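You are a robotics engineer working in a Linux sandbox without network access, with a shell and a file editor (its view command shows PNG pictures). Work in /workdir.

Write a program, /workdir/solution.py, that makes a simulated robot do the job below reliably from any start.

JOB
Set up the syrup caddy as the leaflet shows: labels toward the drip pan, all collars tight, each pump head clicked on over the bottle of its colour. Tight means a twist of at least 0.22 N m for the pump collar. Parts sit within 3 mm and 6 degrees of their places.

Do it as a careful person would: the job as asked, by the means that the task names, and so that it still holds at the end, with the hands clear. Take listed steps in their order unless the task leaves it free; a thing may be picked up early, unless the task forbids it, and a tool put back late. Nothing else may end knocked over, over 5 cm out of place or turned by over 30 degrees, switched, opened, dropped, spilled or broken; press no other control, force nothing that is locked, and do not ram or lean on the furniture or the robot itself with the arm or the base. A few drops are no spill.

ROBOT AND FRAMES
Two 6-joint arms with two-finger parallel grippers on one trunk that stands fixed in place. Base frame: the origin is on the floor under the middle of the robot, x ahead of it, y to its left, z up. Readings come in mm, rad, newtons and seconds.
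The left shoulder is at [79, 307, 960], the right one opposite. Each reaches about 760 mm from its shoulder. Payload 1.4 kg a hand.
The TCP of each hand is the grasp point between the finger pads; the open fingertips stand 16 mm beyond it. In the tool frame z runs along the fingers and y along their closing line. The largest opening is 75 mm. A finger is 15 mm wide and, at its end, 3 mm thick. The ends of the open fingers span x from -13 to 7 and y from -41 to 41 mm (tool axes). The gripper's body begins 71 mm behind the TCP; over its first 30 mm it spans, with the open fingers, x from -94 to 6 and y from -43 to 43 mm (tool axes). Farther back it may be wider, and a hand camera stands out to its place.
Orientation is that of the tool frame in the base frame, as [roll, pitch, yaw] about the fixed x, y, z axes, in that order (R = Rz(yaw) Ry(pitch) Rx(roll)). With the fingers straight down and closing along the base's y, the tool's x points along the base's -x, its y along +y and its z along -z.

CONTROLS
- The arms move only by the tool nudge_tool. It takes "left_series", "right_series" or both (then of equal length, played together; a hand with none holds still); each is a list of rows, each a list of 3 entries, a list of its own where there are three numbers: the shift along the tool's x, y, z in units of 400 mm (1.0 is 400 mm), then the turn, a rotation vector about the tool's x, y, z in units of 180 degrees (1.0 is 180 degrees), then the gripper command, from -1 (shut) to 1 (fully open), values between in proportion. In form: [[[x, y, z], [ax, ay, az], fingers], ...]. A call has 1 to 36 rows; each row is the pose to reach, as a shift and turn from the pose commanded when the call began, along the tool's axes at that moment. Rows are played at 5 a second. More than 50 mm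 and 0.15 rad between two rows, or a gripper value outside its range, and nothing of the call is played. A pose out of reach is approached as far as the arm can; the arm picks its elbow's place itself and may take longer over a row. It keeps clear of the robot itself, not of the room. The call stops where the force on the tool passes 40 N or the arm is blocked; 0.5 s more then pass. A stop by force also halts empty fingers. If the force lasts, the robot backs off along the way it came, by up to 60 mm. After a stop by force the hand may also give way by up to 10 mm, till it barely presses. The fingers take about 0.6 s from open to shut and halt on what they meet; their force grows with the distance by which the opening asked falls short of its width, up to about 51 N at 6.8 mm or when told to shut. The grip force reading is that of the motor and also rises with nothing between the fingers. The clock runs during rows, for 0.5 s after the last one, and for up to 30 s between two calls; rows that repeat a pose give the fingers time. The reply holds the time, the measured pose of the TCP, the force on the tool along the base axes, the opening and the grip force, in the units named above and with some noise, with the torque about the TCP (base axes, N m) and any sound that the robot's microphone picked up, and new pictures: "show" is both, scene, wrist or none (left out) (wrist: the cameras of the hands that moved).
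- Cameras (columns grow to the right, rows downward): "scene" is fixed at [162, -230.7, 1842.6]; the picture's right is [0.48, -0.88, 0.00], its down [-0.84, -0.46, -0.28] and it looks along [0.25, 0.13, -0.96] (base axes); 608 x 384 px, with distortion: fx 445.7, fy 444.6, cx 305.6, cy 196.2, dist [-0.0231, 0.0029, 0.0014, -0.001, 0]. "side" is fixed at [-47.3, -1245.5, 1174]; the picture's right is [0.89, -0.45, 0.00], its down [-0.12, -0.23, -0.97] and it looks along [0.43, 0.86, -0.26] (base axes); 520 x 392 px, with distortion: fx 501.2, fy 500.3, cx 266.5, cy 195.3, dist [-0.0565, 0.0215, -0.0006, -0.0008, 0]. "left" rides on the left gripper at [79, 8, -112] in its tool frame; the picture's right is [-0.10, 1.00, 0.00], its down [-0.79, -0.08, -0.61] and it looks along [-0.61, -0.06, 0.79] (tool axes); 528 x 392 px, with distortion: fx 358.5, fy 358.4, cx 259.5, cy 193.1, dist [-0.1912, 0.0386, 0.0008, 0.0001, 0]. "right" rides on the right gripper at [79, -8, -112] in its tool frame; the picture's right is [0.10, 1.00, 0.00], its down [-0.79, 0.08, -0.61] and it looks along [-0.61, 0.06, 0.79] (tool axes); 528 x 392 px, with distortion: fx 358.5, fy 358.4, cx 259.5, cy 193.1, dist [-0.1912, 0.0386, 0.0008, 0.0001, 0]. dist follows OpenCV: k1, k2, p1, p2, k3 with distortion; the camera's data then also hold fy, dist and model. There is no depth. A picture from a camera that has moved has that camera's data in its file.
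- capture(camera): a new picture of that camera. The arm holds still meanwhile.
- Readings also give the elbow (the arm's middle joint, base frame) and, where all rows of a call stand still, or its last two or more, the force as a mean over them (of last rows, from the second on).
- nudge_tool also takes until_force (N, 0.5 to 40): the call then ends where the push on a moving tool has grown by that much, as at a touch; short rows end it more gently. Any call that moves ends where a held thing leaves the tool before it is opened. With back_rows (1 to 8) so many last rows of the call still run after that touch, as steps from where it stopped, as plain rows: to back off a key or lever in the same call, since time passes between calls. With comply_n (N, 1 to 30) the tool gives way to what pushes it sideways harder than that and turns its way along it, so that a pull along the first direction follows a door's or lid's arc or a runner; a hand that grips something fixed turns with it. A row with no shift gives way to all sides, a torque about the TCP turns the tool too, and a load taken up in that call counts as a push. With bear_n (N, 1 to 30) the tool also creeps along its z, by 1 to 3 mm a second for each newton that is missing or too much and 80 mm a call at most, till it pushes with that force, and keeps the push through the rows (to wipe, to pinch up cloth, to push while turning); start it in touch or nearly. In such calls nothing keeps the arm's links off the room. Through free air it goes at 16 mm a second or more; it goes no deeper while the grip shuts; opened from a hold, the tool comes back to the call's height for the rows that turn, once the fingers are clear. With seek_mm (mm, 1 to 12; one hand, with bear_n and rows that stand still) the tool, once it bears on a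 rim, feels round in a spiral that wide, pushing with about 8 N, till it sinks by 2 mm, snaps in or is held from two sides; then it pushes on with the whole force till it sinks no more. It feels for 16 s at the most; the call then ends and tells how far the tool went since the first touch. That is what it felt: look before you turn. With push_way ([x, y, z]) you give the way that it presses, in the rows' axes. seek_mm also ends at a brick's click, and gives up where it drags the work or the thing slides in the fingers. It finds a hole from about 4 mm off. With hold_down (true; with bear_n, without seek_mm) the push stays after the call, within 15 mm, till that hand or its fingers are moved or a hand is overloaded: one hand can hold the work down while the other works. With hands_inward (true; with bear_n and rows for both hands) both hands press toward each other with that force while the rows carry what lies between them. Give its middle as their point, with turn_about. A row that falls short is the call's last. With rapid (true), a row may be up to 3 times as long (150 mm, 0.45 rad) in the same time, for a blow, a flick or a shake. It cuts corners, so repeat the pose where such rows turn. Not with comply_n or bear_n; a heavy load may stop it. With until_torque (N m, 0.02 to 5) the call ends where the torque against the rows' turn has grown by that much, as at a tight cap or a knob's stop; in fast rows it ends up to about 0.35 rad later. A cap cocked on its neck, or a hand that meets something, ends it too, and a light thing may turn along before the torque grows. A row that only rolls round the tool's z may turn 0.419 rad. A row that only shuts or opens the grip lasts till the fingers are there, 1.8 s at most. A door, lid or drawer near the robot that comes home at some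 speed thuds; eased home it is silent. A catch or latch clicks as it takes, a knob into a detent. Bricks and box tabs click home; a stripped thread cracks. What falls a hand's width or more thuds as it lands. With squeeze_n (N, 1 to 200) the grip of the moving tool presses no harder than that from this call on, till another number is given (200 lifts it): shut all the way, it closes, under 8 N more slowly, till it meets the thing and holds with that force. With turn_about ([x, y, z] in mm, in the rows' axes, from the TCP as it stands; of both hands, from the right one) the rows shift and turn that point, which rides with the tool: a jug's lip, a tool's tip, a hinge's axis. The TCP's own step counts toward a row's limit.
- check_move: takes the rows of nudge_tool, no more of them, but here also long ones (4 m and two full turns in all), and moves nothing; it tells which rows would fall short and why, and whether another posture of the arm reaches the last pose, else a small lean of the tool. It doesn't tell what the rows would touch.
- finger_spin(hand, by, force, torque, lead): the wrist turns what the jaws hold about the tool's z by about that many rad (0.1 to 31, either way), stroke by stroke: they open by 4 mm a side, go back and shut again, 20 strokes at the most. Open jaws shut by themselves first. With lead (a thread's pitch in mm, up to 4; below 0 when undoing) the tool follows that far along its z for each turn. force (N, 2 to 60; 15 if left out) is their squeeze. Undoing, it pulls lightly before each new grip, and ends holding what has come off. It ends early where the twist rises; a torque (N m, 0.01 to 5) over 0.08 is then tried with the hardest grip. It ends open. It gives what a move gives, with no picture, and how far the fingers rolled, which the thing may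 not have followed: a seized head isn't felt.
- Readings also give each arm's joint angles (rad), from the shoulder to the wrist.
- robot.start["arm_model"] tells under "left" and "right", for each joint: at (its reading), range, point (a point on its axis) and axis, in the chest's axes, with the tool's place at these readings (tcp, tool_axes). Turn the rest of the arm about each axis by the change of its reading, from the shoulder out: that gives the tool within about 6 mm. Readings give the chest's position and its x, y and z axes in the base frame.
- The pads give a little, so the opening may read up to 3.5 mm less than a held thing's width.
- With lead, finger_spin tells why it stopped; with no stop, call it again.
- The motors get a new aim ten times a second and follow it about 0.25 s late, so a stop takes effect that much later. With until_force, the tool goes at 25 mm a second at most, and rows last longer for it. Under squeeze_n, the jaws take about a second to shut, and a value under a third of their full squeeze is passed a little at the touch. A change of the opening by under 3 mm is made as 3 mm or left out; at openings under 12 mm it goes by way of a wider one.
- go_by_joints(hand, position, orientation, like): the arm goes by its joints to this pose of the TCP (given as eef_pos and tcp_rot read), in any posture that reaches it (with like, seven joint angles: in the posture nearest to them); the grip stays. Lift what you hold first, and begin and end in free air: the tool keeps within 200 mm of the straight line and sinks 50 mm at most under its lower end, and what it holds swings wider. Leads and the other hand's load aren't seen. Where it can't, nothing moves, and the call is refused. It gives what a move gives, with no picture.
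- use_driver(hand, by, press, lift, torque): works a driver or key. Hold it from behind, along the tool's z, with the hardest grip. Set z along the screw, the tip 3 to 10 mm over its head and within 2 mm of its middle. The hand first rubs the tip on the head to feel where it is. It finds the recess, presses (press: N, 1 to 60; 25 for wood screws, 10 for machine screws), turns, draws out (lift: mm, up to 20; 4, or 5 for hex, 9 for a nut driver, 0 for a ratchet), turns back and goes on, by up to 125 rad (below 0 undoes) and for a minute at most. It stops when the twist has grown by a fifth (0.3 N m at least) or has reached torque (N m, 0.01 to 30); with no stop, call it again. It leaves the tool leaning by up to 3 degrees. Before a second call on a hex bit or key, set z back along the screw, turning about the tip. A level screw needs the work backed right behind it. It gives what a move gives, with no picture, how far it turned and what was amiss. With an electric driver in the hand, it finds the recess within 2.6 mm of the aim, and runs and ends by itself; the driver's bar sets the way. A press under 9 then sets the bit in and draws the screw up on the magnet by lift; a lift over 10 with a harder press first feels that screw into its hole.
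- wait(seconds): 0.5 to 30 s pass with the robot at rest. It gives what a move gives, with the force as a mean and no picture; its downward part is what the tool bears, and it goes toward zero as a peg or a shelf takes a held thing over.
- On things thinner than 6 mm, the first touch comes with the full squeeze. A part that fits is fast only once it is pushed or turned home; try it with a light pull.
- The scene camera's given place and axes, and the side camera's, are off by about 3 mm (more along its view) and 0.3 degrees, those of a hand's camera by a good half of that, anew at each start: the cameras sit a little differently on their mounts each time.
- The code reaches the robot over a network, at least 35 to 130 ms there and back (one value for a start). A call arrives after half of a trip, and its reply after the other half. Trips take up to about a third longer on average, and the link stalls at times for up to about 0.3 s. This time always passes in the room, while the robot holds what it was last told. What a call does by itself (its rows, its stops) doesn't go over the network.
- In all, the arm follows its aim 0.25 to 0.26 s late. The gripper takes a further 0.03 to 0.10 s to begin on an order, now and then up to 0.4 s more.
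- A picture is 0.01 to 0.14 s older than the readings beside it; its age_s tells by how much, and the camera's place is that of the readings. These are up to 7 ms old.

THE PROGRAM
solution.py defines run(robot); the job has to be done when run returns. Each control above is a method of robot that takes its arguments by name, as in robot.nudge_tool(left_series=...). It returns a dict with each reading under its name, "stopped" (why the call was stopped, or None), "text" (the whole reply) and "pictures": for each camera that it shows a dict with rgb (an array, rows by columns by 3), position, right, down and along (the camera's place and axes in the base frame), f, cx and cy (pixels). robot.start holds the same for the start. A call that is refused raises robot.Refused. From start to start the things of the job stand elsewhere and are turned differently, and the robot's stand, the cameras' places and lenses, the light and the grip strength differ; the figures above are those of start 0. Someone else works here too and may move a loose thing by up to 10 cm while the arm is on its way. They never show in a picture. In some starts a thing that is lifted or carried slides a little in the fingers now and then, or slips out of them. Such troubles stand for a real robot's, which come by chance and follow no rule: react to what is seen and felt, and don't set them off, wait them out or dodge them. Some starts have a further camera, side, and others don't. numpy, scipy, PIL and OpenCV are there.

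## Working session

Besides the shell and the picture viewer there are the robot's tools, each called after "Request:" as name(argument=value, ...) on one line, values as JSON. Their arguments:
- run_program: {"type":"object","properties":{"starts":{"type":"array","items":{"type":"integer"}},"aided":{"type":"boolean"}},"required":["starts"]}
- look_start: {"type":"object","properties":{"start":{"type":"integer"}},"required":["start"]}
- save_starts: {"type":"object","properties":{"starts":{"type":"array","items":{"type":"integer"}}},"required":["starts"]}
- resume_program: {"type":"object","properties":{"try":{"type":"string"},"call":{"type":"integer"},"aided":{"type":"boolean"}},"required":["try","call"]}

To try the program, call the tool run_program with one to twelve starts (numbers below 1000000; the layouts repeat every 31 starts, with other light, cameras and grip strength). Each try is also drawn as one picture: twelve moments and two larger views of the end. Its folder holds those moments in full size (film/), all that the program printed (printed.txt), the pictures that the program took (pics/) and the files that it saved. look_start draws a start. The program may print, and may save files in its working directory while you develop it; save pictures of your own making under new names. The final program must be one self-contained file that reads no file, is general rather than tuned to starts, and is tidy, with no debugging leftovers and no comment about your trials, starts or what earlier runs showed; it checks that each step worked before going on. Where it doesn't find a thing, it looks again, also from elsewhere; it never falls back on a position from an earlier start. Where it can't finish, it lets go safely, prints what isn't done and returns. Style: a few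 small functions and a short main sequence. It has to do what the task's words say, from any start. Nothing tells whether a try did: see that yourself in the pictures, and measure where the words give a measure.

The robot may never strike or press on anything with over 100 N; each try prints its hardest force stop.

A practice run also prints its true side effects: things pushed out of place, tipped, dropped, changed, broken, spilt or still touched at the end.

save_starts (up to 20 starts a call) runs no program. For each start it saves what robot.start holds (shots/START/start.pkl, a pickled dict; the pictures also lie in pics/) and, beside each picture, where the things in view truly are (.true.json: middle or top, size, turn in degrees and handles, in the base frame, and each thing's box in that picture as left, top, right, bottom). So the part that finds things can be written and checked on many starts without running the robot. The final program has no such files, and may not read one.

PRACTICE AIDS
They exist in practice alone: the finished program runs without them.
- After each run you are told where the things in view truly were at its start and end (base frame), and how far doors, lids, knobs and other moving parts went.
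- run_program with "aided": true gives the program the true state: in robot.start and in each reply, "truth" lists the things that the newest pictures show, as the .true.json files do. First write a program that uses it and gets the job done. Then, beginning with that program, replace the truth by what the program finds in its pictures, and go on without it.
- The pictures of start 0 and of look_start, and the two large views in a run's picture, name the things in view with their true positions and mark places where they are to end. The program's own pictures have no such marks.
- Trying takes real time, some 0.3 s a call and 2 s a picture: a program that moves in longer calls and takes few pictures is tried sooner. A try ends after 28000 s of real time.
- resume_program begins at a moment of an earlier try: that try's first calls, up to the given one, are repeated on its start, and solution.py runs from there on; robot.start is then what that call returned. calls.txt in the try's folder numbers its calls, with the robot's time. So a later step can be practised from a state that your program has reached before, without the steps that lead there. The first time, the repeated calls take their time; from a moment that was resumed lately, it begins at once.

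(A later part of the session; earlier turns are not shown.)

```bash
cd /workdir && cat src/50_arm.py src/60_plan.py src/70_cell.py
```

```text
# ---------------------------------------------------------------- an arm

TIP = np.array([1.0, 0.0, 16.0])
STIFFNESS = np.array([80, 80, 80, 10, 10, 10]) * 1000.0
FRICTION = np.array([4.5, 13, 9.5, 7, 7.5, 6]) / 1000
BACKLASH = np.array([3.6, 0.8, 0.3, 0.2, 1.3, 1.2]) / 1000
WOBBLE = np.array([1.5, 1.2, 1.2, 2, 2, 2]) / 1000
WEIGHT = {"bottle": 2.2, "pan": 0.8}


class Failed(Exception):
    """A step did not work."""


class Stopped(Failed):
    """The robot stopped a move before its end."""


class Arm:
    """Moves one arm by true poses: the readings are corrected by the estimated errors of its joints."""

    lost = False

    def __init__(self, robot, side, belief):
        self.robot, self.side, self.s, self.belief = robot, side, SIDES[side], belief
        self.foot = Frame(belief, flat(60, 300 * self.s, 920), spread(3, 3, 0.007, 0.004))
        self.zero = belief.slot([0.012, 0.012, 0.012, 0.05, 0.04, 0.05])
        self.wobble = belief.slot(WOBBLE)
        self.q, self.play, self.bias, self.friction = None, np.zeros(6), np.zeros(6), FRICTION
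        self.grip, self.held, self.heard = 1.0, None, ""
        self.note(robot.start)
        self.command = self.reading
        mount = inv(self.reading) @ camera_pose(robot.start["pictures"][side])
        self.camera = Frame(belief, mount, spread(1.5, 3, 0.0025, 0.0025), self)

    def note(self, reply):
        self.opening, self.moment = reply[f"{self.side}_width"], reply[f"{self.side}_moment"]
        self.heard += "".join(line for line in reply.get("text", "").splitlines() if line.startswith("heard"))
        turn = Rotation.from_euler("xyz", reply[f"{self.side}_tcp_rot"]).as_matrix()
        self.reading, self.joints = pose(turn, reply[f"{self.side}_eef_pos"]), reply[f"{self.side}_joint angles"]
        q = inverse(self.s, self.reading)
        if self.q is not None:
            self.play = np.clip(self.play - (q - self.q), -BACKLASH, BACKLASH)
            moved = np.abs(q - self.q).max()
            self.belief.fade(self.wobble, WOBBLE, np.exp(-moved / 0.3 - 0.15 * min(moved / 0.005, 1)))
        self.q = q

    def error(self, q):
        """What the joints' true angles have over their readings."""
        sag = [0, 0.003 * (0.6 + np.sin(q[1])), 0.005, 0, 0, 0]
        return self.belief.x[self.zero] + self.belief.x[self.wobble] + sag

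    def mounting(self):
        return self.foot.pose() @ inv(self.foot.guess)

    def pose(self):
        return self.mounting() @ forward(self.s, self.q + self.play + self.error(self.q))[0]

    def jacobian(self):
        J, screws = self.foot.jacobian(), forward(self.s, self.q + self.error(self.q))[1]
        J[:, self.zero] = J[:, self.wobble] = screws
        return J

    def angles(self, T):
        """The readings that the joints have at a true pose."""
        q = inverse(self.s, inv(self.mounting()) @ T)
        return q - self.error(q)

    def picture(self):
        data = self.robot.capture(camera=self.side)["pictures"][self.side]
        return Picture(data, self.camera, self.opening)

    def send(self, poses, **options):
        """Plays commanded poses, as the robot reckons them."""
        path = [self.command]
        for T in poses:
            path += between(path[-1], T, 48, 0.145)
        for k in range(1, len(path), 36):
            steps = [untwist(inv(self.command) @ T) for T in path[k:k + 36]]
            rows = [[list(d[:3] / 400), list(d[3:] / np.pi), float(self.grip)] for d in steps]
            reply = self.robot.nudge_tool(**{f"{self.side}_series": rows}, **options)
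            self.note(reply)
            self.command = path[k:k + 36][-1]
            if reply["stopped"]:
                self.resume()
                raise Stopped(reply["stopped"])

    def resume(self):
        """Commands the pose that the arm has reached."""
        self.command = forward(self.s, self.q + self.bias)[0]
        angles = Rotation.from_matrix(self.command[:3, :3]).as_euler("xyz")
        try:
            self.note(self.robot.go_by_joints(hand=self.side, position=list(self.command[:3, 3]),
                                              orientation=list(angles), like=list(self.joints)))
        except self.robot.Refused:
            self.command = self.reading

    def spring(self, q, force):
        """The joint offsets that make the finger tips bear their load and press with a force (N, base axes)."""
        T, screws = forward(self.s, q + self.error(q))
        force = force + UP * (WEIGHT.get(self.held.kind, 0) if self.held else 0)
        return screws.T @ np.r_[force, np.cross(carry(T, TIP), force)] / STIFFNESS

    def follow(self, path, forces=(0, 0, 0), **options):
        """Goes along true poses, each joint led by its friction; gives the joints' shortfall and last ways."""
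        rows, way, last = [], np.zeros(6), self.q + self.play
        for T, force in zip(path, np.broadcast_to(forces, (len(path), 3))):
            q = self.angles(T)
            way, last = np.clip(way + (q - last) / 0.0008, -1, 1), q
            motor = q + BACKLASH * way - self.play * (1 - np.abs(way))
            rows.append(forward(self.s, motor + self.bias + self.friction * way + self.spring(q, force))[0])
        self.send(rows + rows[-1:], **options)
        return motor - self.q, way

    def line(self, stops, step):
        """Poses from here through the stops, slowing down toward the end."""
        path = [self.pose()]
        for T in stops:
            path += between(path[-1], T, step, min(step / 200, 0.13))
        rest = untwist(inv(path[-1]) @ path[-2])
        if norm(rest[:3]) + 200 * norm(rest[3:]) > 6:
            path[-1:-1] = [path[-1] @ twist(rest * share) for share in (0.4, 0.1)]
        return path[1:]

    def glide(self, stops, step=30.0):
        """Goes through free air, and learns from it how the joints trail their commands."""
        start = self.q
        short, way = self.follow(self.line(stops, step))
        if np.abs(short).max() > 0.1:
            self.resume()
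            raise Stopped("the arm fell short")
        gain = 0.4 + 0.5 * min(np.abs(self.q - start).max() / 0.3, 1)
        self.bias = np.clip(self.bias + gain * short * np.abs(way), -0.04, 0.04)
        self.friction = np.clip(self.friction + (0.9 - gain) / 4 * short * way, 0.5 * FRICTION, 1.8 * FRICTION)

    def miss(self, T, point=TIP):
        return carry(T, point) - carry(self.pose(), point)

    def settle(self, T, point=TIP, within=1.0, tries=3):
        """Brings a point of the tool's frame to where it is at the pose T."""
        for _ in range(tries):
            if norm(self.miss(T, point) * [1, 1, 0.5]) < within:
                break
            self.glide([T], 8)

    def press(self, T, force, rows=4):
        """Builds up a force at the finger tips while they stay at a pose."""
        self.follow([T] * rows, np.outer(np.linspace(0.4, 1, rows), force))

    def bear(self, force):
        """Pushes straight down with a force for a few seconds, and keeps the push."""
        self.send([self.command] * 12, bear_n=force, push_way=list(-self.command[2, :3]))

    def relax(self):
        """Takes the push off what the hand touches."""
        self.follow([self.pose()])

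    def fingers(self, opening, **options):
        self.grip = min(opening / 37.5 - 1, 1)
        self.send([self.command] * 2, **options)


# ---------------------------------------------------------------- planning

FINGER_BALLS = np.array([[4, 1.5, 14, 2], [-2, 1.5, 14, 2], [3, 3, 2, 3], [-13, 3, 2, 3], [2, 4, -10, 4],
                         [-23, 4, -10, 4], [-1, 7, -25, 7], [-33, 7, -25, 7], [-4, 10, -42, 10], [-24, 10, -42, 10],
                         [-46, 10, -42, 10], [-6, 12, -58, 12], [-30, 12, -58, 12], [-60, 12, -60, 12],
                         [-84, 12, -66, 12]], float)
HAND_BALLS = np.array([[x, y, -84, 16] for x in (-10, -44, -78) for y in (-32, 0, 32)]
                      + [[-44, 0, z, 42] for z in (-120, -160, -200, -240)]
                      + [[79, 0, -112, 25], [45, 0, -112, 12], [15, 0, -112, 12]], float)
TIP_HEIGHT = {"pan": 11, "bottle": 68, "pump": 107, "collar": 4.5, "head": 11}
GRIP_WIDTH = {"pan": 40, "bottle": 46, "pump": 14, "collar": 35.5, "head": 27}
GRIP_ROOM = {"pan": 16, "bottle": 20, "pump": 18, "collar": 16, "head": 16}
TURNS = {"pan": 2, "bottle": 1, "pump": 24, "collar": 24, "head": 1}
MOST_TILT = {"pan": 36, "bottle": 36, "pump": 51, "collar": 31, "head": 16}
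WAY_IN = {"pan": 20, "bottle": 38, "pump": 108, "collar": 48, "head": 22}
DIP = 8 * DEG


def hand_balls(opening):
    """Balls (x, y, z, radius) that fill the hand, in the tool's frame."""
    finger = FINGER_BALLS + [0, opening / 2, 0, 0]
    return np.vstack([finger, finger * [1, -1, 1, 1], HAND_BALLS])


def load_balls(thing, T):
    """Balls that fill a thing which has the pose T in the tool's frame."""
    balls = []
    for x, y, z0, z1, a, b, _, _ in thing.shape.solids:
        r = min(a, b, (z1 - z0) / 2, 8)
        spans = [np.linspace(m - h + r, m + h - r, int((h - r) / 8 + 1.8)) for m, h in
                 ((x, a), (y, b), ((z0 + z1) / 2, (z1 - z0) / 2))]
        grid = np.stack(np.meshgrid(*spans), -1).reshape(-1, 3)
        balls.append(np.c_[carry(T, grid), np.full(len(grid), r)])
    return np.vstack(balls)


def clearance(obstacles, poses, balls, most=40.0):
    """For each tool pose, the least gap between the balls and the obstacles (shape, pose)."""
    points = np.stack([carry(T, balls[:, :3]) for T in poses])
    gaps = np.full(points.shape[:2], most)
    radii = np.broadcast_to(balls[:, 3], gaps.shape)
    for shape, T in obstacles:
        local = carry(inv(T), points)
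        near = norm(local - shape.middle, axis=-1) < shape.radius + radii + most
        if near.any():
            gaps[near] = np.minimum(gaps[near], shape.distance(local[near]) - radii[near])
    return gaps.min(1)


def by_tip(place, yaw, tilt):
    """The tool pose that has the finger tips at a place."""
    return pointing(place, yaw, tilt) @ pose(None, -TIP)


def backed_off(T, by):
    """The tool pose drawn back and up."""
    return shifted(T, by * unit(0.4 * UP - T[:3, 2]))


def grasps(kind):
    """The tool poses, in a part's frame, in which it can be held."""
    yaws = {"bottle": (0, 90, 180, 270), "head": (90, 270, 60, 120, 240, 300)}.get(kind, (0,))
    shifts = (0, -20, 20, -40, 40) if kind == "pan" else (0,)
    return [by_tip((x, 0, TIP_HEIGHT[kind]), yaw * DEG, tilt * DEG)
            for tilt in range(0, 55, 5) for yaw in yaws for x in shifts]


GRASPS = {kind: grasps(kind) for kind in TIP_HEIGHT}


def tilt_of(T):
    """How far a tool pose leans from straight down."""
    return np.arccos(min(-T[2, 2], 1))


def awkwardness(grasp):
    """A cost for steep leans and for grips off the middle."""
    return (tilt_of(grasp) - 0.2) ** 2 * 2 + norm(carry(grasp, TIP)[:2]) / 40


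def strain(s, poses):
    """A cost that grows toward the ends of the arm's reach."""
    least = min(slack(s, T) for T in poses)
    return 0.25 / least if least > 0.1 else np.inf


def stance(s, thing, grasp, place, rise, obstacles, opening):
    """The cheapest way (cost, pose of the part) to hold a part at a place and draw it up by rise."""
    turns = TURNS[thing.kind]
    places = [place @ flat(yaw=2 * np.pi * k / turns) for k in range(turns)]
    costs = [strain(s, [P @ grasp, shifted(P @ grasp, UP * rise), backed_off(P @ grasp, 55)]) for P in places]
    best = np.inf, None
    for k in np.argsort(costs):
        if costs[k] >= best[0]:
            break
        T = places[k] @ grasp
        path = [T, shifted(T, UP * rise / 2), backed_off(T, 25), backed_off(T, 55)]
        gap = clearance(obstacles, path, hand_balls(opening)).min()
        if gap > 0.5 and costs[k] + 4 / (gap + 1) < best[0]:
            best = costs[k] + 4 / (gap + 1), places[k]
    return best


# ---------------------------------------------------------------- the robot at the table

TABLE_TOP = Shape([box(600, 0, TABLE - 100, TABLE, 500, 900)])
BODY = Shape([box(40, 0, 700, 856, 130, 433), box(-20, 0, 800, 2000, 43, 43, 43)]
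             + [box(60, y, 800, 1250, 58, 58, 58) for y in (-300, 300)])
LEAFLETS = Shape([box(10, 0, 0, 290, 10, 700), box(-20, 0, 240, 290, 40, 700)])
RACK_HOLES = [flat(x, 0, 12) for x in (-60, 0, 60)]
SLIDE = np.diag(np.square([6, 0.3, 6, 0.01, 0.2, 0.01]))
TABLE_DEPTH = 380
FOUND = {"caddy": 0.95, "rack": 0.85, "pan": 0.95, "bottle": 0.75, "pump": 1.1, "collar": 1.15, "head": 0.85}
SEEN = 0.22


class Cell:
    """The two arms and what is known of the parts."""

    def __init__(self, robot):
        self.robot, self.belief = robot, Belief()
        self.arms, self.active = [Arm(robot, side, self.belief) for side in SIDES], None
        self.camera = Frame(self.belief, camera_pose(robot.start["pictures"]["scene"]), spread(4, 5, 0.007, 0.007))
        self.caddy, self.rack, self.pan = (Thing(self.belief, kind) for kind in ("caddy", "rack", "pan"))
        self.bottles, self.heads = ([Thing(self.belief, kind, c) for c in POCKETS] for kind in ("bottle", "head"))
        self.collars, self.pumps = ([Thing(self.belief, kind) for _ in POCKETS] for kind in ("collar", "pump"))
        self.parts = [self.caddy, self.rack, self.pan, *self.bottles, *self.heads, *self.collars, *self.pumps]
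        for pump, hole in zip(self.pumps, RACK_HOLES):
            pump.put(hole, spread(1.5, 1, 0.02, 0), self.rack)
        self.low, self.high, self.sides = np.array([150.0, -600.0]), np.array([750.0, 600.0]), None

    @property
    def things(self):
        return [t for t in self.parts if not t.lost]

    def obstacles(self, *without):
        return [(t.shape, t.pose()) for t in self.things if t not in without] + [
            (LEAFLETS, pose(rot([0, 0.25, 0]), (self.high[0], 0, TABLE))), (BODY, np.eye(4)),
            (TABLE_TOP, np.eye(4))]

    def room(self, points, obstacles):
        """How far a cloud of points stays from obstacles and from the table's front and back."""
        gaps = [points[..., 0] - self.low[0] + 8, self.high[0] - points[..., 0] + 10]
        return np.min(gaps + [shape.distance(carry(inv(T), points)) for shape, T in obstacles], (0, -1))

    def overview(self):
        """A picture of the whole table, with the arms out of the way."""
        self.retire()
        picture = Picture(self.robot.capture(camera="scene")["pictures"]["scene"], self.camera)
        balance(picture, self.things)
        return picture

    def spot(self, picture, thing, near=None):
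        """Seeks a part on the table, near a place or anywhere, and takes it to be where it shows."""
        low, high = (self.low, self.high) if near is None else np.clip([near - 125, near + 125], self.low, self.high)
        others = [t for t in self.things if not t.rests_on(thing)]
        standing = [(t.shape, t.pose()) for t in others]
        found = [T for score, T in find(picture, thing, around(picture, thing, others), low, high)
                 if score > FOUND[thing.kind] and self.room(carry(T, thing.shape.footprint), standing) > -5]
        if found and (thing.lost or norm(found[0][:2, 3] - thing.pose()[:2, 3]) > 4):
            thing.put(found[0], spread(12, 0.3, 0.002, 0.1))
            thing.faces[:] = 0
            self.belief.update(thing.relative(picture.camera)[1], np.diag([0.16, 0.16, 0, 0, 0, 100]), np.zeros(6))
            thing.agreement = measure(picture, thing, self.things)

    def look(self, arm):
        """Takes a hand picture, measures everything in it and seeks what is no longer in its place."""
        picture = arm.picture()
        for thing in self.things:
            grip = adjoint(inv(thing.local()))
            thing.agreement = measure(picture, thing, self.things, grip @ SLIDE @ grip.T if thing is arm.held else None)
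        balance(picture, self.things)
        for thing in self.things:
            if thing.parent is None and thing not in (self.caddy, self.rack) and (thing.agreement or 1) < 0.4:
                self.spot(picture, thing, thing.pose()[:2, 3])
        for bottle in self.bottles:
            if not bottle.lost and (bottle.agreement or 0) > 0.4:
                read_faces(picture, bottle, self.things)
        return picture

    def travel(self, arm, goal, opening=None):
        if self.active is not arm:
            self.retire()
        self.active = arm
        if opening is not None and abs(opening - arm.opening) > 2:
            arm.fingers(opening)
        arm.glide(route(arm, goal, self.obstacles(arm.held)), 25 if arm.held else 40)

    def park(self, arm):
        arm.glide(route(arm, pointing((200, 480 * arm.s, 1010), 50 * DEG * arm.s, 0), self.obstacles(arm.held)), 45)

    def retire(self):
        if self.active:
            self.park(self.active)
        self.active = None


def waypoints(s, T):
    """Poses above a tool pose, and toward the shoulder or aside from it."""
    inward = unit(np.r_[[60, 300 * s] - T[:2, 3], 0])
    steps = [(0, 0), (60, 0), (130, 0), (60, 80), (60, -80)]
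    return [shifted(T, UP * up + inward * back + np.cross(UP, inward) * aside)
            for up in (0, 40, 80, 130, 190) for back, aside in steps][1:]


def route(arm, goal, obstacles):
    """Poses through which the hand and its load get to the goal with room to spare."""
    start, balls = arm.pose(), hand_balls(arm.opening)
    if arm.held:
        balls = np.vstack([balls, load_balls(arm.held, arm.held.local())])
    ends = clearance(obstacles, [start, goal], balls)

    def penalty(path):
        if min(slack(arm.s, T) for T in path[::2]) < min(0.06, slack(arm.s, start) - 0.01):
            return 1e4
        places = np.array([T[:3, 3] for T in path])
        need = np.minimum(22, np.minimum(*[gap - 2 + 0.25 * norm(places - T[:3, 3], axis=1)
                                           for gap, T in zip(ends, (start, goal))]))
        return 15 * max(0, (need - clearance(obstacles, path, balls)).max())

    if penalty(between(start, goal, 12, 0.06)) == 0:
        return [goal]
    homes = [pointing((330, 230 * arm.s, z), -0.25 * arm.s, 0.3) for z in (960, 1030)]
    nodes = [start, goal] + [T for T in waypoints(arm.s, start) + waypoints(arm.s, goal) + homes if penalty([T]) < 90]
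    places, turns = np.array([T[:3, 3] for T in nodes]), np.array([T[:3, :3].ravel() for T in nodes])
    cost = 3 + np.hypot(norm(places - places[:, None], axis=2) / 12, norm(turns - turns[:, None], axis=2) * 12)
    unchecked = np.ones(cost.shape, bool)
    for _ in range(900):
        total, before = dijkstra(cost, indices=0, return_predecessors=True)
        way = [1]
        while way[0]:
            way.insert(0, before[way[0]])
        legs = [leg for leg in zip(way, way[1:]) if unchecked[leg]]
        if total[1] > 220:
            break
        if not legs:
            return [nodes[k] for k in way[1:]]
        for i, j in legs:
            cost[i, j] += penalty(between(nodes[i], nodes[j], 12, 0.06))
            unchecked[i, j] = False
    raise Failed("there is no free way for the hand")


# ---------------------------------------------------------------- looking round

def viewpoints(cell, target, distance, arms):
    """Poses (cost, arm, pose) from which a hand's camera sees a target just above the fingers."""
    found, obstacles = [], cell.obstacles()
    for arm in arms:
        ahead = np.arctan2(target[1] - 300 * arm.s, target[0] - 60)
        sight = arm.camera.guess[:3, 3] + distance * np.array([-np.sin(0.35), 0, np.cos(0.35)])
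        for aside in np.arange(-120, 121, 20) * DEG:
            for tilt in np.arange(0, 61, 10) * DEG:
                T = pointing(target, ahead + aside, tilt) @ pose(None, -sight)
                cost = strain(arm.s, [T]) + abs(aside) / 2 + abs(tilt - 0.3) + (arm is not cell.active) / 2
                if cost < np.inf and T[2, 3] > TABLE + 150 and clearance(obstacles, [T], hand_balls(75))[0] > 25:
                    found.append((cost, arm, T))
    return sorted(found, key=lambda v: v[0])


def look_at(cell, target, distance, arms=None):
    views = viewpoints(cell, target, distance, arms or cell.arms)
    if not views:
        raise Failed("no hand gets a view of the place")
    cell.travel(*views[0][1:], 75)
    return cell.look(views[0][1])


def locate(cell, thing):
    """Seeks a part that is lost: with the scene camera, then with the hands' cameras from place to place."""
    if thing.lost and thing.parent:
        locate(cell, thing.parent)
    if thing.lost:
        cell.spot(cell.overview(), thing)
    places = [(cell.low[0] + x, y) for y in np.linspace(cell.low[1] + 60, 420, 6) for x in (100, 280)]
    for place in ([] if thing.last_place is None else [thing.last_place]) + places:
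        if thing.lost:
            cell.spot(look_at(cell, np.r_[place, TABLE], 340), thing)
    if thing.lost:
        raise Failed(f"the {thing.name} is nowhere to be seen")


def calibrate(cell, arm):
    """Learns the errors of an arm from views of the caddy and of the parts near the arm."""
    loose = np.array([t.pose()[:3, 3] for t in cell.things if t.parent is None and t is not cell.rack])
    nearest = loose[np.argsort(np.abs(loose[:, 1] - 300 * arm.s))[:4]].mean(0)
    for target, distance in ((cell.caddy.pose()[:3, 3], 380), (nearest, 320)):
        views = viewpoints(cell, target, distance, [arm])
        for _, _, T in views[:16:5]:
            cell.travel(arm, T, 75)
            before, picture = (cell.belief.x.copy(), cell.belief.P.copy()), arm.picture()
            for thing in sorted(cell.things, key=lambda t: norm(t.pose()[:3, 3] - target) - t.shape.radius):
                thing.agreement = measure(picture, thing, cell.things)
            if np.median([t.agreement for t in cell.things if t.agreement is not None] or 0) > 0.42:
                balance(picture, cell.things)
                break
            cell.belief.x, cell.belief.P = before


def survey(cell):
    """Finds the parts and the bounds of the table, and calibrates the arms."""
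    for arm in cell.arms:
        cell.park(arm)
    picture = cell.overview()
    cell.low[0] = front_edge(picture)
    cell.high[0] = cell.low[0] + TABLE_DEPTH
    for thing in cell.parts:
        if thing.lost and not thing.parent:
            cell.spot(picture, thing)
        if thing is cell.rack and not thing.lost:
            cell.low[1] = thing.pose()[1, 3] - 30
    locate(cell, cell.caddy)
    for arm in cell.arms:
        calibrate(cell, arm)
    for thing in cell.parts:
        locate(cell, thing)
    across = [t.pose()[1, 3] for t in cell.things]
    cell.sides = min(across), max(across) + 30
```

```bash
cd /workdir && cat src/75_moves.py src/80_steps.py src/90_main.py
```

```text
# ---------------------------------------------------------------- choosing grips

Hold = namedtuple("Hold", "cost arm grip pose")
Move = namedtuple("Move", "cost arm grip start end")


def cheapest(options):
    return min(options, key=lambda v: v[0], default=None)


def holds(cell, thing, place, rise, room, like=None):
    """The ways to hold a part at a place, the cheapest first; like limits them to the grips of other holds."""
    obstacles, grasps, found = cell.obstacles(thing), GRASPS[thing.kind], []
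    everything = [(arm, grip) for arm in cell.arms for grip in range(len(grasps))]
    for arm, grip in everything if like is None else [(hold.arm, hold.grip) for hold in like[:24]]:
        cost, turned = stance(arm.s, thing, grasps[grip], place, rise, obstacles, GRIP_WIDTH[thing.kind] + room)
        if turned is not None:
            found.append(Hold(cost + awkwardness(grasps[grip]), arm, grip, turned))
    return sorted(found, key=lambda hold: hold.cost)


def lift_of(thing):
    return WAY_IN[thing.kind] if thing.parent else 25


def picks_of(cell, thing):
    return holds(cell, thing, thing.pose(), lift_of(thing), GRIP_ROOM[thing.kind])


def puts_of(cell, thing, goal):
    grasps = GRASPS[thing.kind]
    puts = holds(cell, thing, goal, WAY_IN[thing.kind], 3 if thing is cell.pan else 8)
    if thing is cell.pan:
        dipped = goal @ pose(rot([DIP, 0, 0])) @ inv(goal)
        puts = [hold for hold in puts if slack(hold.arm.s, dipped @ hold.pose @ grasps[hold.grip]) > 0.15]
    return [hold for hold in puts if tilt_of(grasps[hold.grip]) < MOST_TILT[thing.kind] * DEG] or puts


def pairs(picks, puts):
    return [Move(a.cost + b.cost, a.arm, a.grip, a.pose, b.pose)
            for a in picks for b in puts if (a.arm, a.grip) == (b.arm, b.grip)]


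def free_spots(cell, thing, kept=()):
    """For a few roomy places on the table, the poses in which a part can stand there."""
    grid = np.array([[x, y, TABLE] for x in range(260, 541, 20) for y in np.arange(*cell.sides, 20)], float)
    turns = [flat(yaw=yaw * DEG) for yaw in range(0, 360 // TURNS[thing.kind], 30)]
    points = np.stack([grid[:, None] + carry(T, thing.shape.footprint) for T in turns], 1)
    room = cell.room(points, [(t.shape, t.pose()) for t in cell.things if t is not thing] + list(kept))
    cost = np.abs(grid[:, 0] - 380) + 0.5 * np.abs(grid[:, 1]) - 4 * np.minimum(room.max(1), 60)
    cost[room.max(1) < 22] = np.inf
    for _ in range(8):
        k = cost.argmin()
        if cost[k] < np.inf:
            yield [shifted(T, grid[k]) for T, gap in zip(turns, room[k]) if gap >= 22]
        cost[norm(grid - grid[k], axis=1) < 60] = np.inf


def stopovers(cell, thing, picks, puts=(), kept=()):
    """Moves to a spot on the table; their cost includes that of the move from there to one of the puts."""
    moves, enough = [], sum(found[0].cost for found in (picks, puts) if found) + 4
    for spots in free_spots(cell, thing, kept):
        for spot in spots:
            onward = pairs(holds(cell, thing, spot, 25, GRIP_ROOM[thing.kind], puts), puts)
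            extra = 1 + min([move.cost for move in onward] + [30] if puts else [0])
            moves += [move._replace(cost=move.cost + extra)
                      for move in pairs(picks, holds(cell, thing, spot, 25, 14, picks))]
        if moves and cheapest(moves).cost < enough:
            break
    return moves


def next_move(cell, thing, goal):
    """The next move of a part, and whether it ends at the goal or at a spot where the grip is changed."""
    picks, puts = picks_of(cell, thing), puts_of(cell, thing, goal)
    direct = best = cheapest(pairs(picks, puts))
    if thing.kind != "pump" and picks and puts and (not direct or direct.cost > picks[0].cost + puts[0].cost + 3):
        best = cheapest(stopovers(cell, thing, picks, puts) + pairs(picks, puts))
    if not best:
        raise Failed(f"there is no way to reach the {thing.name} or its place")
    return best, direct is not None and best.cost == direct.cost


# ---------------------------------------------------------------- picking up and setting down

SQUEEZE = {"pan": 30, "bottle": 40, "pump": 30, "collar": 30, "head": 200}


def confirm(thing, expected):
    """Makes sure that the last picture showed a thing about where it was expected."""
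    if (thing.agreement or 0) < SEEN:
        if thing.parent is None:
            thing.lose()
        raise Failed(f"the {thing.name} does not show where it was")
    off = untwist(inv(expected) @ thing.pose())
    if norm(off[:3]) > 12 or abs(off[5]) > 0.3:
        raise Failed(f"the {thing.name} has moved")


def reach_for(cell, arm, thing, target, opening):
    """Brings the open hand to the pose that target() gives, looking twice at the thing on the way."""
    expected = thing.pose()
    cell.travel(arm, backed_off(target(), 55), opening)
    cell.look(arm)
    confirm(thing, expected)
    arm.glide([backed_off(target(), 24)], 14)
    cell.look(arm)
    confirm(thing, expected)
    arm.settle(backed_off(target(), 24), within=3)
    arm.glide([target()], 9)
    arm.settle(target(), within=1.5, tries=2)


def gripped(arm, thing):
    return abs(arm.opening - GRIP_WIDTH[thing.kind] + 1.5) < 4.5


def take_hold(arm, thing, turn):
    """Lets a gripped part ride on the hand: the pads have centred it and set it upright between them."""
    T = inv(arm.pose()) @ thing.pose() @ turn
    axis = unit(T[:3, 2] * [1, 0, 1])
    T[:3, :3] = rot(np.cross(T[:3, 2], axis)) @ T[:3, :3]
    if thing.kind in ("pan", "bottle"):
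        T = T @ flat(yaw=np.pi / 4 - (np.arctan2(T[1, 0], T[1, 1]) + np.pi / 4) % (np.pi / 2))
    T[1, 3] = 0
    thing.put(T, spread(1.2, 1.2, 0.015, 0.03), arm)
    arm.held = thing


def pick(cell, thing, move):
    arm, grasp, rise = move.arm, GRASPS[thing.kind][move.grip], lift_of(thing)
    turn = inv(thing.pose()) @ move.start
    reach_for(cell, arm, thing, lambda: thing.pose() @ turn @ grasp, GRIP_WIDTH[thing.kind] + GRIP_ROOM[thing.kind])
    arm.fingers(0, squeeze_n=SQUEEZE[thing.kind])
    if not gripped(arm, thing):
        raise Failed(f"the fingers missed the {thing.name}")
    take_hold(arm, thing, turn)
    arm.glide([shifted(arm.pose(), UP * rise)], 12)


def look_holding(cell, arm):
    if not gripped(arm, arm.held):
        raise Failed(f"the {arm.held.name} has left the fingers")
    cell.look(arm)


def let_go(cell, arm, parent, T, doubt, room):
    """Opens the fingers by room, draws back and checks that the part is at the pose T on its parent."""
    arm.relax()
    thing, arm.held = arm.held, None
    thing.put(T, doubt, parent)
    arm.fingers(arm.opening + room)
    arm.glide([backed_off(arm.pose(), 55)], 14)
    expected = thing.pose()
    cell.look(arm)
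    confirm(thing, expected)


def set_down(cell, arm, spot):
    thing = arm.held
    cell.travel(arm, shifted(spot @ inv(thing.local()), UP * 20))
    look_holding(cell, arm)
    T = spot @ inv(thing.local())
    arm.glide([shifted(T, UP * 6)], 8)
    arm.follow(arm.line([shifted(T, UP * -2)], 3), -1.5 * UP)
    P = thing.pose()
    let_go(cell, arm, None, flat(*P[:2, 3], TABLE, yaw_of(P)), spread(2, 0.3, 0.002, 0.04), 16)


def move_aside(cell, thing, kept=()):
    """Moves a part to a roomy spot near the robot, clear of the shapes in kept."""
    move = cheapest(stopovers(cell, thing, picks_of(cell, thing), kept=kept))
    if not move:
        raise Failed(f"there is no room for the {thing.name}")
    pick(cell, thing, move)
    set_down(cell, move.arm, move.end)


def fetch(cell, thing, goal):
    """Gets a part into a grip in which it can be put at goal(); gives the arm and the turn it will have there."""
    for _ in range(4):
        move, direct = next_move(cell, thing, goal())
        turn = inv(goal()) @ move.end
        pick(cell, thing, move)
        if direct:
            return move.arm, turn
        set_down(cell, move.arm, move.end)
    raise Failed(f"no good grip was found for the {thing.name}")


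# ---------------------------------------------------------------- fitting parts together

RIMS = {"pan": [(7, 0)], "bottle": [(30, 0)], "pump": [(100, 0), (28, 72)], "collar": [(38, 0), (26, 0)],
        "head": [(12, 0)]}
PECKS = [(0, 0), (0, 0), (1.5, 0), (-1.5, 0), (0, 1.5), (0, -1.5)]
SEATED = {"pan": spread(0.7, 1, 0.005, 0.004), "bottle": spread(0.8, 0.7, 0.004, 0.03),
          "pump": spread(0.7, 1, 0.01, 0), "collar": spread(0.7, 1.5, 0.01, 0), "head": spread(0.5, 1, 0.01, 0.04)}


class Fitting:
    """A held part on its way into the seat whose pose seat() gives."""

    def __init__(self, cell, arm, seat):
        self.cell, self.arm, self.thing, self.seat = cell, arm, arm.held, seat

    def at(self, height, x=0.0, y=0.0):
        return self.seat() @ flat(x, y, height) @ inv(self.thing.local())

    def height(self):
        return (inv(self.seat()) @ self.thing.pose())[2, 3]

    def line_up(self, target, lead=0):
        """Brings the part just over a rim, to target(gap), minding its axis at the height lead."""
        self.arm.glide([target(9)], 8)
        look_holding(self.cell, self.arm)
        point = carry(self.thing.local(), UP * lead)
        self.arm.settle(target(9), point, 1, 2)
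        self.arm.glide([target(4)], 2.5)
        self.arm.settle(target(4), point, 0.7, 2)

    def enter(self, rim, lead):
        """Gets the part past a rim that it meets at that height, trying round about if it lands on it."""
        for x, y in PECKS:
            self.line_up(lambda gap: self.at(rim + gap, x, y), lead)
            self.arm.follow(self.arm.line([self.at(rim - 6, x, y)], 1.5))
            for force in (0, 5, 9) if self.thing.kind == "head" else (0, 4):
                if force:
                    self.arm.press(self.at(rim - 6, x, y), -force * UP)
                if self.height() < rim - 4:
                    return
            self.arm.relax()
        raise Failed(f"the {self.thing.name} does not go in")

    def sink(self):
        for rim, lead in RIMS[self.thing.kind]:
            self.enter(rim, lead)
        self.arm.follow(self.arm.line([self.at(-2)], 3))
        for force in (2, 5):
            self.arm.press(self.at(-2), -force * UP)
            if self.height() < 2.5:
                return
        raise Failed(f"the {self.thing.name} does not go all the way down")

    def dip(self):
        """Dips the pan's front edge into the recess, slides it to the wall and lays the pan flat."""
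        turn = flat(yaw=np.pi * (self.seat()[:3, 1] @ self.cell.caddy.pose()[:3, 1] < 0))

        def edge_at(x, y, z, roll=DIP):
            return self.seat() @ turn @ pose(rot([roll, 0, 0]), (x, y - 20, z)) @ flat(0, 20) @ turn @ inv(self.thing.local())

        for y in (3, 4.5, 2):
            self.line_up(lambda gap: edge_at(0, y, 7 + gap))
            axes = (self.seat() @ turn)[:3, :3]
            for place, force in (((0, y, 1), (0, 0, -2)), ((3, y, 1), (2, 0, -2)), ((-3, y, 1), (-2, 0, -2)),
                                 ((0, -1.5, 1), (0, -2.5, -2)), ((0, -1, -1, 0), (0, -1.5, -3))):
                self.arm.follow(self.arm.line([edge_at(*place)], 2), axes @ force)
            for x, y_ in ((0, 0), (2, 1), (-2, -1), (2, -1), (-2, 1)):
                self.arm.press(self.at(-1.5), axes @ (x, y_, -3))
                if self.height() < 1.5:
                    return
            self.arm.relax()
        raise Failed("the pan does not go into its recess")

    def click(self):
        """Gets a head onto the stem and pushes till it snaps on."""
        self.arm.heard = ""
        self.enter(*RIMS["head"][0])
        try:
            for force in (14, 22, 30, 30):
                if "snap" not in self.arm.heard:
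                    self.arm.bear(force)
            self.arm.resume()
        except Stopped:
            pass
        if "snap" not in self.arm.heard:
            raise Failed(f"the {self.thing.name} does not click on")

    def carry_out(self):
        kind = self.thing.kind
        self.cell.travel(self.arm, self.at(WAY_IN[kind] + 4))
        try:
            {"pan": self.dip, "head": self.click}.get(kind, self.sink)()
        except Failed:
            self.arm.relax()
            self.arm.glide([shifted(self.arm.pose(), UP * (WAY_IN[kind] - self.height()))], 8)
            raise


def install(cell, thing, parent, T):
    """Puts a part into its seat, which has the pose T on the parent."""
    locate(cell, parent)
    locate(cell, thing)
    arm, turn = fetch(cell, thing, lambda: parent.pose() @ T)
    Fitting(cell, arm, lambda: parent.pose() @ T @ turn).carry_out()
    let_go(cell, arm, parent, T @ turn, SEATED[thing.kind], 5 if thing.kind == "pan" else 12)
    off = untwist(inv(T @ turn) @ thing.local())
    if norm(off[:3]) > 3 or abs(off[5]) > 5.5 * DEG:
        raise Failed(f"the {thing.name} does not sit right")


def front_face(cell, bottle):
    """The face that bears a bottle's label; the hands look round the bottle till that is clear."""
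    for attempt in range(6):
        locate(cell, bottle)
        faces, T = label_candidates(bottle), bottle.pose()
        if len(faces) == 1:
            return faces[0]
        views = []
        for cost, arm, view in viewpoints(cell, carry(T, UP * 65), 260, cell.arms):
            back = inv(view @ arm.camera.guess)
            for k in faces:
                hidden = any(shape.hides(carry(inv(P) @ T @ quarter(k), LABEL), inv(back @ P)[:3, 3]).mean() > 0.3
                             for shape, P in cell.obstacles(bottle))
                if facing(back @ T @ quarter(k)) > 0.35 and not hidden:
                    views.append((cost - 4 * facing(back @ T @ quarter(k)), arm, view))
        if views and attempt != 3:
            cell.travel(*cheapest(views)[1:], 75)
            cell.look(cell.active)
        else:
            move_aside(cell, bottle)
    raise Failed(f"the label of the {bottle.name} is not to be seen")


# ---------------------------------------------------------------- screwing a collar on

PITCH, TIGHT = 2.0, 0.45


def strokes(cell, collar):
    """The arm, its lean and the longest run of headings (falling) through which it can turn a collar."""
    place, obstacles, runs = collar.pose()[:3, 3] + UP * TIP_HEIGHT["collar"], cell.obstacles(collar), []
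    yaws = np.arange(180, -181, -10) * DEG
    for arm in cell.arms:
        for tilt in (15, 10, 20, 25, 30, 35, 40):
            poses = [by_tip(place, yaw, tilt * DEG) for yaw in yaws]
            good = np.array([slack(arm.s, T) > 0.2 for T in poses]) & (clearance(obstacles, poses, hand_balls(48)) > 2)
            for span in np.split(np.arange(len(yaws)), np.flatnonzero(np.diff(good)) + 1):
                if good[span[0]] and len(span) > 3:
                    runs.append((abs(tilt - 15) / 4 - len(span) - (arm is cell.active), arm, tilt * DEG, yaws[span]))
    if not runs:
        raise Failed("there is no room to turn the collar")
    return cheapest(runs)[1:]


def tighten(cell, collar):
    """Runs a collar down its thread with a light grip, then twists it tight with the hardest."""
    arm, tilt, yaws = strokes(cell, collar)

    def at(yaw):
        return by_tip(collar.pose()[:3, 3] + UP * TIP_HEIGHT["collar"], yaw, tilt)

    def arc(a, b):
        return [at(yaw) for yaw in np.linspace(a, b, int(abs(a - b) / 0.125) + 2)[1:]]

    def swing_back(yaw):
        arm.fingers(48)
        arm.follow(arc(yaw, yaws[0]))
        arm.settle(at(yaws[0]), within=2, tries=1)

    def turned_to():
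        yaw = yaws[0] - (yaws[0] - yaw_of(arm.pose()) + 0.3) % (2 * np.pi) + 0.3
        collar.guess = shifted(collar.guess, -UP * (yaws[0] - yaw) * PITCH / (2 * np.pi))
        return yaw

    middle = yaws[len(yaws) // 2]
    reach_for(cell, arm, collar, lambda: at(middle), 50)
    swing_back(middle)
    for _ in range(int(26 / (yaws[0] - yaws[-1])) + 4):
        arm.fingers(0, squeeze_n=14)
        if not gripped(arm, collar):
            raise Failed("the fingers missed the collar")
        try:
            arm.follow(arc(yaws[0], yaws[-1]), until_torque=0.15)
        except Stopped:
            swing_back(turned_to())
            arm.fingers(0, squeeze_n=200)
            for yaw in np.arange(yaws[0], max(yaws[-1], yaws[0] - 60 * DEG), -6 * DEG)[1:]:
                arm.follow([at(yaw)])
                if arm.moment[2] > TIGHT:
                    let_go_of(arm, 48)
                    cell.belief.loosen(collar.slot, spread(0.5, 1.5, 0.01, 0))
                    cell.belief.loosen(collar.parent.slot, spread(0.6, 0, 0.003, 0.04))
                    cell.look(arm)
                    return
        swing_back(turned_to())
    raise Failed("the collar does not get tight")


def let_go_of(arm, opening):
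    arm.relax()
    arm.fingers(opening)
    arm.glide([backed_off(arm.pose(), 55)], 14)


# ---------------------------------------------------------------- bringing the caddy within reach

CADDY_GRASPS = [by_tip((x, 28, 28), yaw * DEG, tilt * DEG) for x in (-39, 39) for yaw in (90, 270)
                for tilt in (25, 35, 45)]


def distance_out(place, arms):
    return min(np.hypot(place[0] - 60, place[1] - 300 * arm.s) for arm in arms)


def overreach(cell, T):
    """By how much the caddy at the pose T stands too far off for the hands to work upright over it."""
    pockets = carry(T, np.array(list(POCKETS.values()), float))
    by_rack = [min(cell.arms, key=lambda arm: distance_out(cell.rack.pose()[:2, 3], [arm]))]
    excess = [max(distance_out(p, cell.arms) - 465, distance_out(p, by_rack) - 560) for p in pockets]
    if cell.pan.parent is not cell.caddy:
        excess.append(distance_out((T @ flat(*RECESS))[:3, 3], cell.arms) - 490)
    return max(*excess, 0)


def sweep(cell, goal):
    return [cell.caddy.pose()] + between(cell.caddy.pose(), goal, 20, 1)


def in_the_way(cell, goal):
    """The loose things that the caddy would come near on its way to the goal."""
    backs, found = [inv(T) for T in sweep(cell, goal)], []
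    for thing in cell.things:
        if thing.parent is None and thing is not cell.caddy:
            rim = carry(thing.pose(), thing.shape.footprint)
            gaps = cell.caddy.shape.distance(np.stack([carry(back, rim) for back in backs])).min(1)
            if gaps.min() < min(20, gaps[0] - 3):
                found.append(thing)
    return found


def near_place(cell):
    """The best place for the caddy: within easy reach, well on the table, and with little in the way."""
    T, options = cell.caddy.pose(), []
    for x in range(0, -261, -15):
        for y in range(-200, 201, 20):
            goal = shifted(T, (x, y, 0))
            if goal[0, 3] > max(cell.low[0] + 115, 330):
                options.append((3 * overreach(cell, goal) + 0.15 * np.hypot(x, y), goal))
    best = np.inf, T
    for cost, goal in sorted(options, key=lambda v: v[0]):
        if cost < best[0]:
            best = cheapest([best, (cost + sum(1e3 if t is cell.rack else 45 for t in in_the_way(cell, goal)), goal)])
    return best[1]


def drag(cell, goal):
    """Takes the caddy by a wall between two pockets, eases its weight and slides it to the goal."""
    caddy, options = cell.caddy, []
    obstacles = cell.obstacles(*[t for t in cell.things if t.rests_on(caddy)])
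    for arm in cell.arms:
        for grasp in CADDY_GRASPS:
            path = [T @ grasp for T in sweep(cell, goal)]
            path += [backed_off(path[0], 55), backed_off(path[-1], 55)]
            gap = clearance(obstacles, path, hand_balls(46)).min()
            options.append((strain(arm.s, path) + 20 / max(gap, 1e-3) + abs(tilt_of(grasp) - 0.7), arm, grasp))
    cost, arm, grasp = cheapest(options)
    if cost > 20:
        raise Failed("no hand can get at the caddy")
    reach_for(cell, arm, caddy, lambda: caddy.pose() @ grasp, 46)
    arm.fingers(0, squeeze_n=200)
    shift = (goal[:3, 3] - caddy.pose()[:3, 3]) * [1, 1, 0]
    end, way, pull = shifted(arm.pose(), shift), unit(shift), 5.0
    try:
        for _ in range(int(norm(shift) / 30) + 6):
            left = arm.miss(end) @ way
            if left < 8 or arm.opening < 24:
                break
            aim = shifted(end, -way * max(left - 30, 0))
            arm.follow(arm.line([aim], 6), 5 * UP + pull * way)
            pull = np.clip(pull + 0.1 * arm.miss(aim) @ way, 0, 14)
    finally:
        arm.relax()
        T = flat(yaw=yaw_of(arm.pose()) - yaw_of(grasp))
        place = carry(arm.pose(), TIP) - carry(T @ grasp, TIP)
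        caddy.put(shifted(T, [*place[:2], TABLE]), spread(5, 0.3, 0.002, 0.04))
    let_go_of(arm, 46)
    expected = caddy.pose()
    cell.look(arm)
    confirm(caddy, expected)
    look_at(cell, caddy.pose()[:3, 3], 340, [arm])


def bring_near(cell):
    """Clears the way and slides the caddy to where the hands can work over it."""
    for thing in cell.parts:
        locate(cell, thing)
    if overreach(cell, cell.caddy.pose()) < 12:
        return
    goal = near_place(cell)
    for _ in range(8):
        blocking = in_the_way(cell, goal)
        if not blocking:
            break
        if cell.rack in blocking:
            raise Failed("the rack stands in the caddy's way")
        move_aside(cell, blocking[0], [(cell.caddy.shape, T) for T in sweep(cell, goal)])
    if not blocking and norm(goal[:2, 3] - cell.caddy.pose()[:2, 3]) > 10:
        drag(cell, goal)


# ---------------------------------------------------------------- the job

def put_pan(cell):
    locate(cell, cell.caddy)
    if not any(hold.cost < 3 for hold in puts_of(cell, cell.pan, cell.caddy.pose() @ flat(*RECESS))):
        bring_near(cell)
    install(cell, cell.pan, cell.caddy, flat(*RECESS))


def put_bottle(cell, k):
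    bottle = cell.bottles[k]
    front = front_face(cell, bottle)
    install(cell, bottle, cell.caddy, flat(*POCKETS[bottle.colour]) @ quarter(-front))
    if label_candidates(bottle) != [front]:
        raise Failed(f"the label of the {bottle.name} faces the wrong way")


def put_pump(cell, k):
    """The pumps are taken from the near end of the rack."""
    locate(cell, cell.rack)
    free = [pump for pump in cell.pumps if pump.parent not in cell.bottles[:k]]
    pump = min(free, key=lambda t: -1 if t.lost or t.parent is not cell.rack else t.pose()[0, 3])
    install(cell, pump, cell.bottles[k], flat(z=26))


def put_collar(cell, k):
    install(cell, cell.collars[k], cell.bottles[k], flat(z=122))


def tighten_collar(cell, k):
    tighten(cell, cell.collars[k])


def put_head(cell, k):
    pump = next(pump for pump in cell.pumps if pump.parent is cell.bottles[k])
    install(cell, cell.heads[k], pump, flat(z=122, yaw=yaw_of(cell.caddy.pose()) - yaw_of(pump.pose())))


def put_away(cell, arm):
    """Puts the held part back: a pump into the rack, anything else onto the table."""
    thing, options = arm.held, []
    if thing.kind == "pump":
        taken = [pump.local() for pump in cell.pumps if pump.parent is cell.rack]
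        spots = [cell.rack.pose() @ T for T in RACK_HOLES if all(norm((T - P)[:3, 3]) > 20 for P in taken)]
    else:
        spots = [spot for spots in free_spots(cell, thing) for spot in spots]
    for spot in spots:
        options.append(stance(arm.s, thing, inv(thing.local()), spot, 108 if thing.kind == "pump" else 25,
                              cell.obstacles(thing), arm.opening + 14))
    if not options or cheapest(options)[1] is None:
        raise Failed(f"there is no place to put the {thing.name} back")
    if thing.kind == "pump":
        T = inv(cell.rack.pose()) @ cheapest(options)[1]
        Fitting(cell, arm, lambda: cell.rack.pose() @ T).carry_out()
        let_go(cell, arm, cell.rack, T, spread(1.5, 1, 0.02, 0), 12)
    else:
        set_down(cell, arm, cheapest(options)[1])


def free_hand(cell):
    """Gets the working hand empty and clear of the parts after a step has failed."""
    arm = cell.active
    if arm and arm.held and not gripped(arm, arm.held):
        arm.held.lose()
        arm.held = None
    if arm and arm.held:
        put_away(cell, arm)
    elif arm and arm.grip == -1:
        let_go_of(arm, arm.opening + 12)


def attempt(cell, step, *args):
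    """Carries out a step, starting it afresh a few times if need be."""
    for _ in range(5):
        try:
            free_hand(cell)
            step(cell, *args)
            return True
        except Failed as trouble:
            print(f"{step.__name__}: {trouble}")
    return False


def run(robot):
    cell = Cell(robot)
    steps = [(survey,), (put_pan,), (bring_near,)] + [
        (step, k) for step in (put_bottle, put_pump, put_collar, tighten_collar, put_head) for k in range(3)]
    while steps and attempt(cell, *steps[0]):
        steps.pop(0)
    attempt(cell, Cell.retire)
    for step, *args in steps:
        print("Not done:", step.__name__, *(list(POCKETS)[k] for k in args))
```

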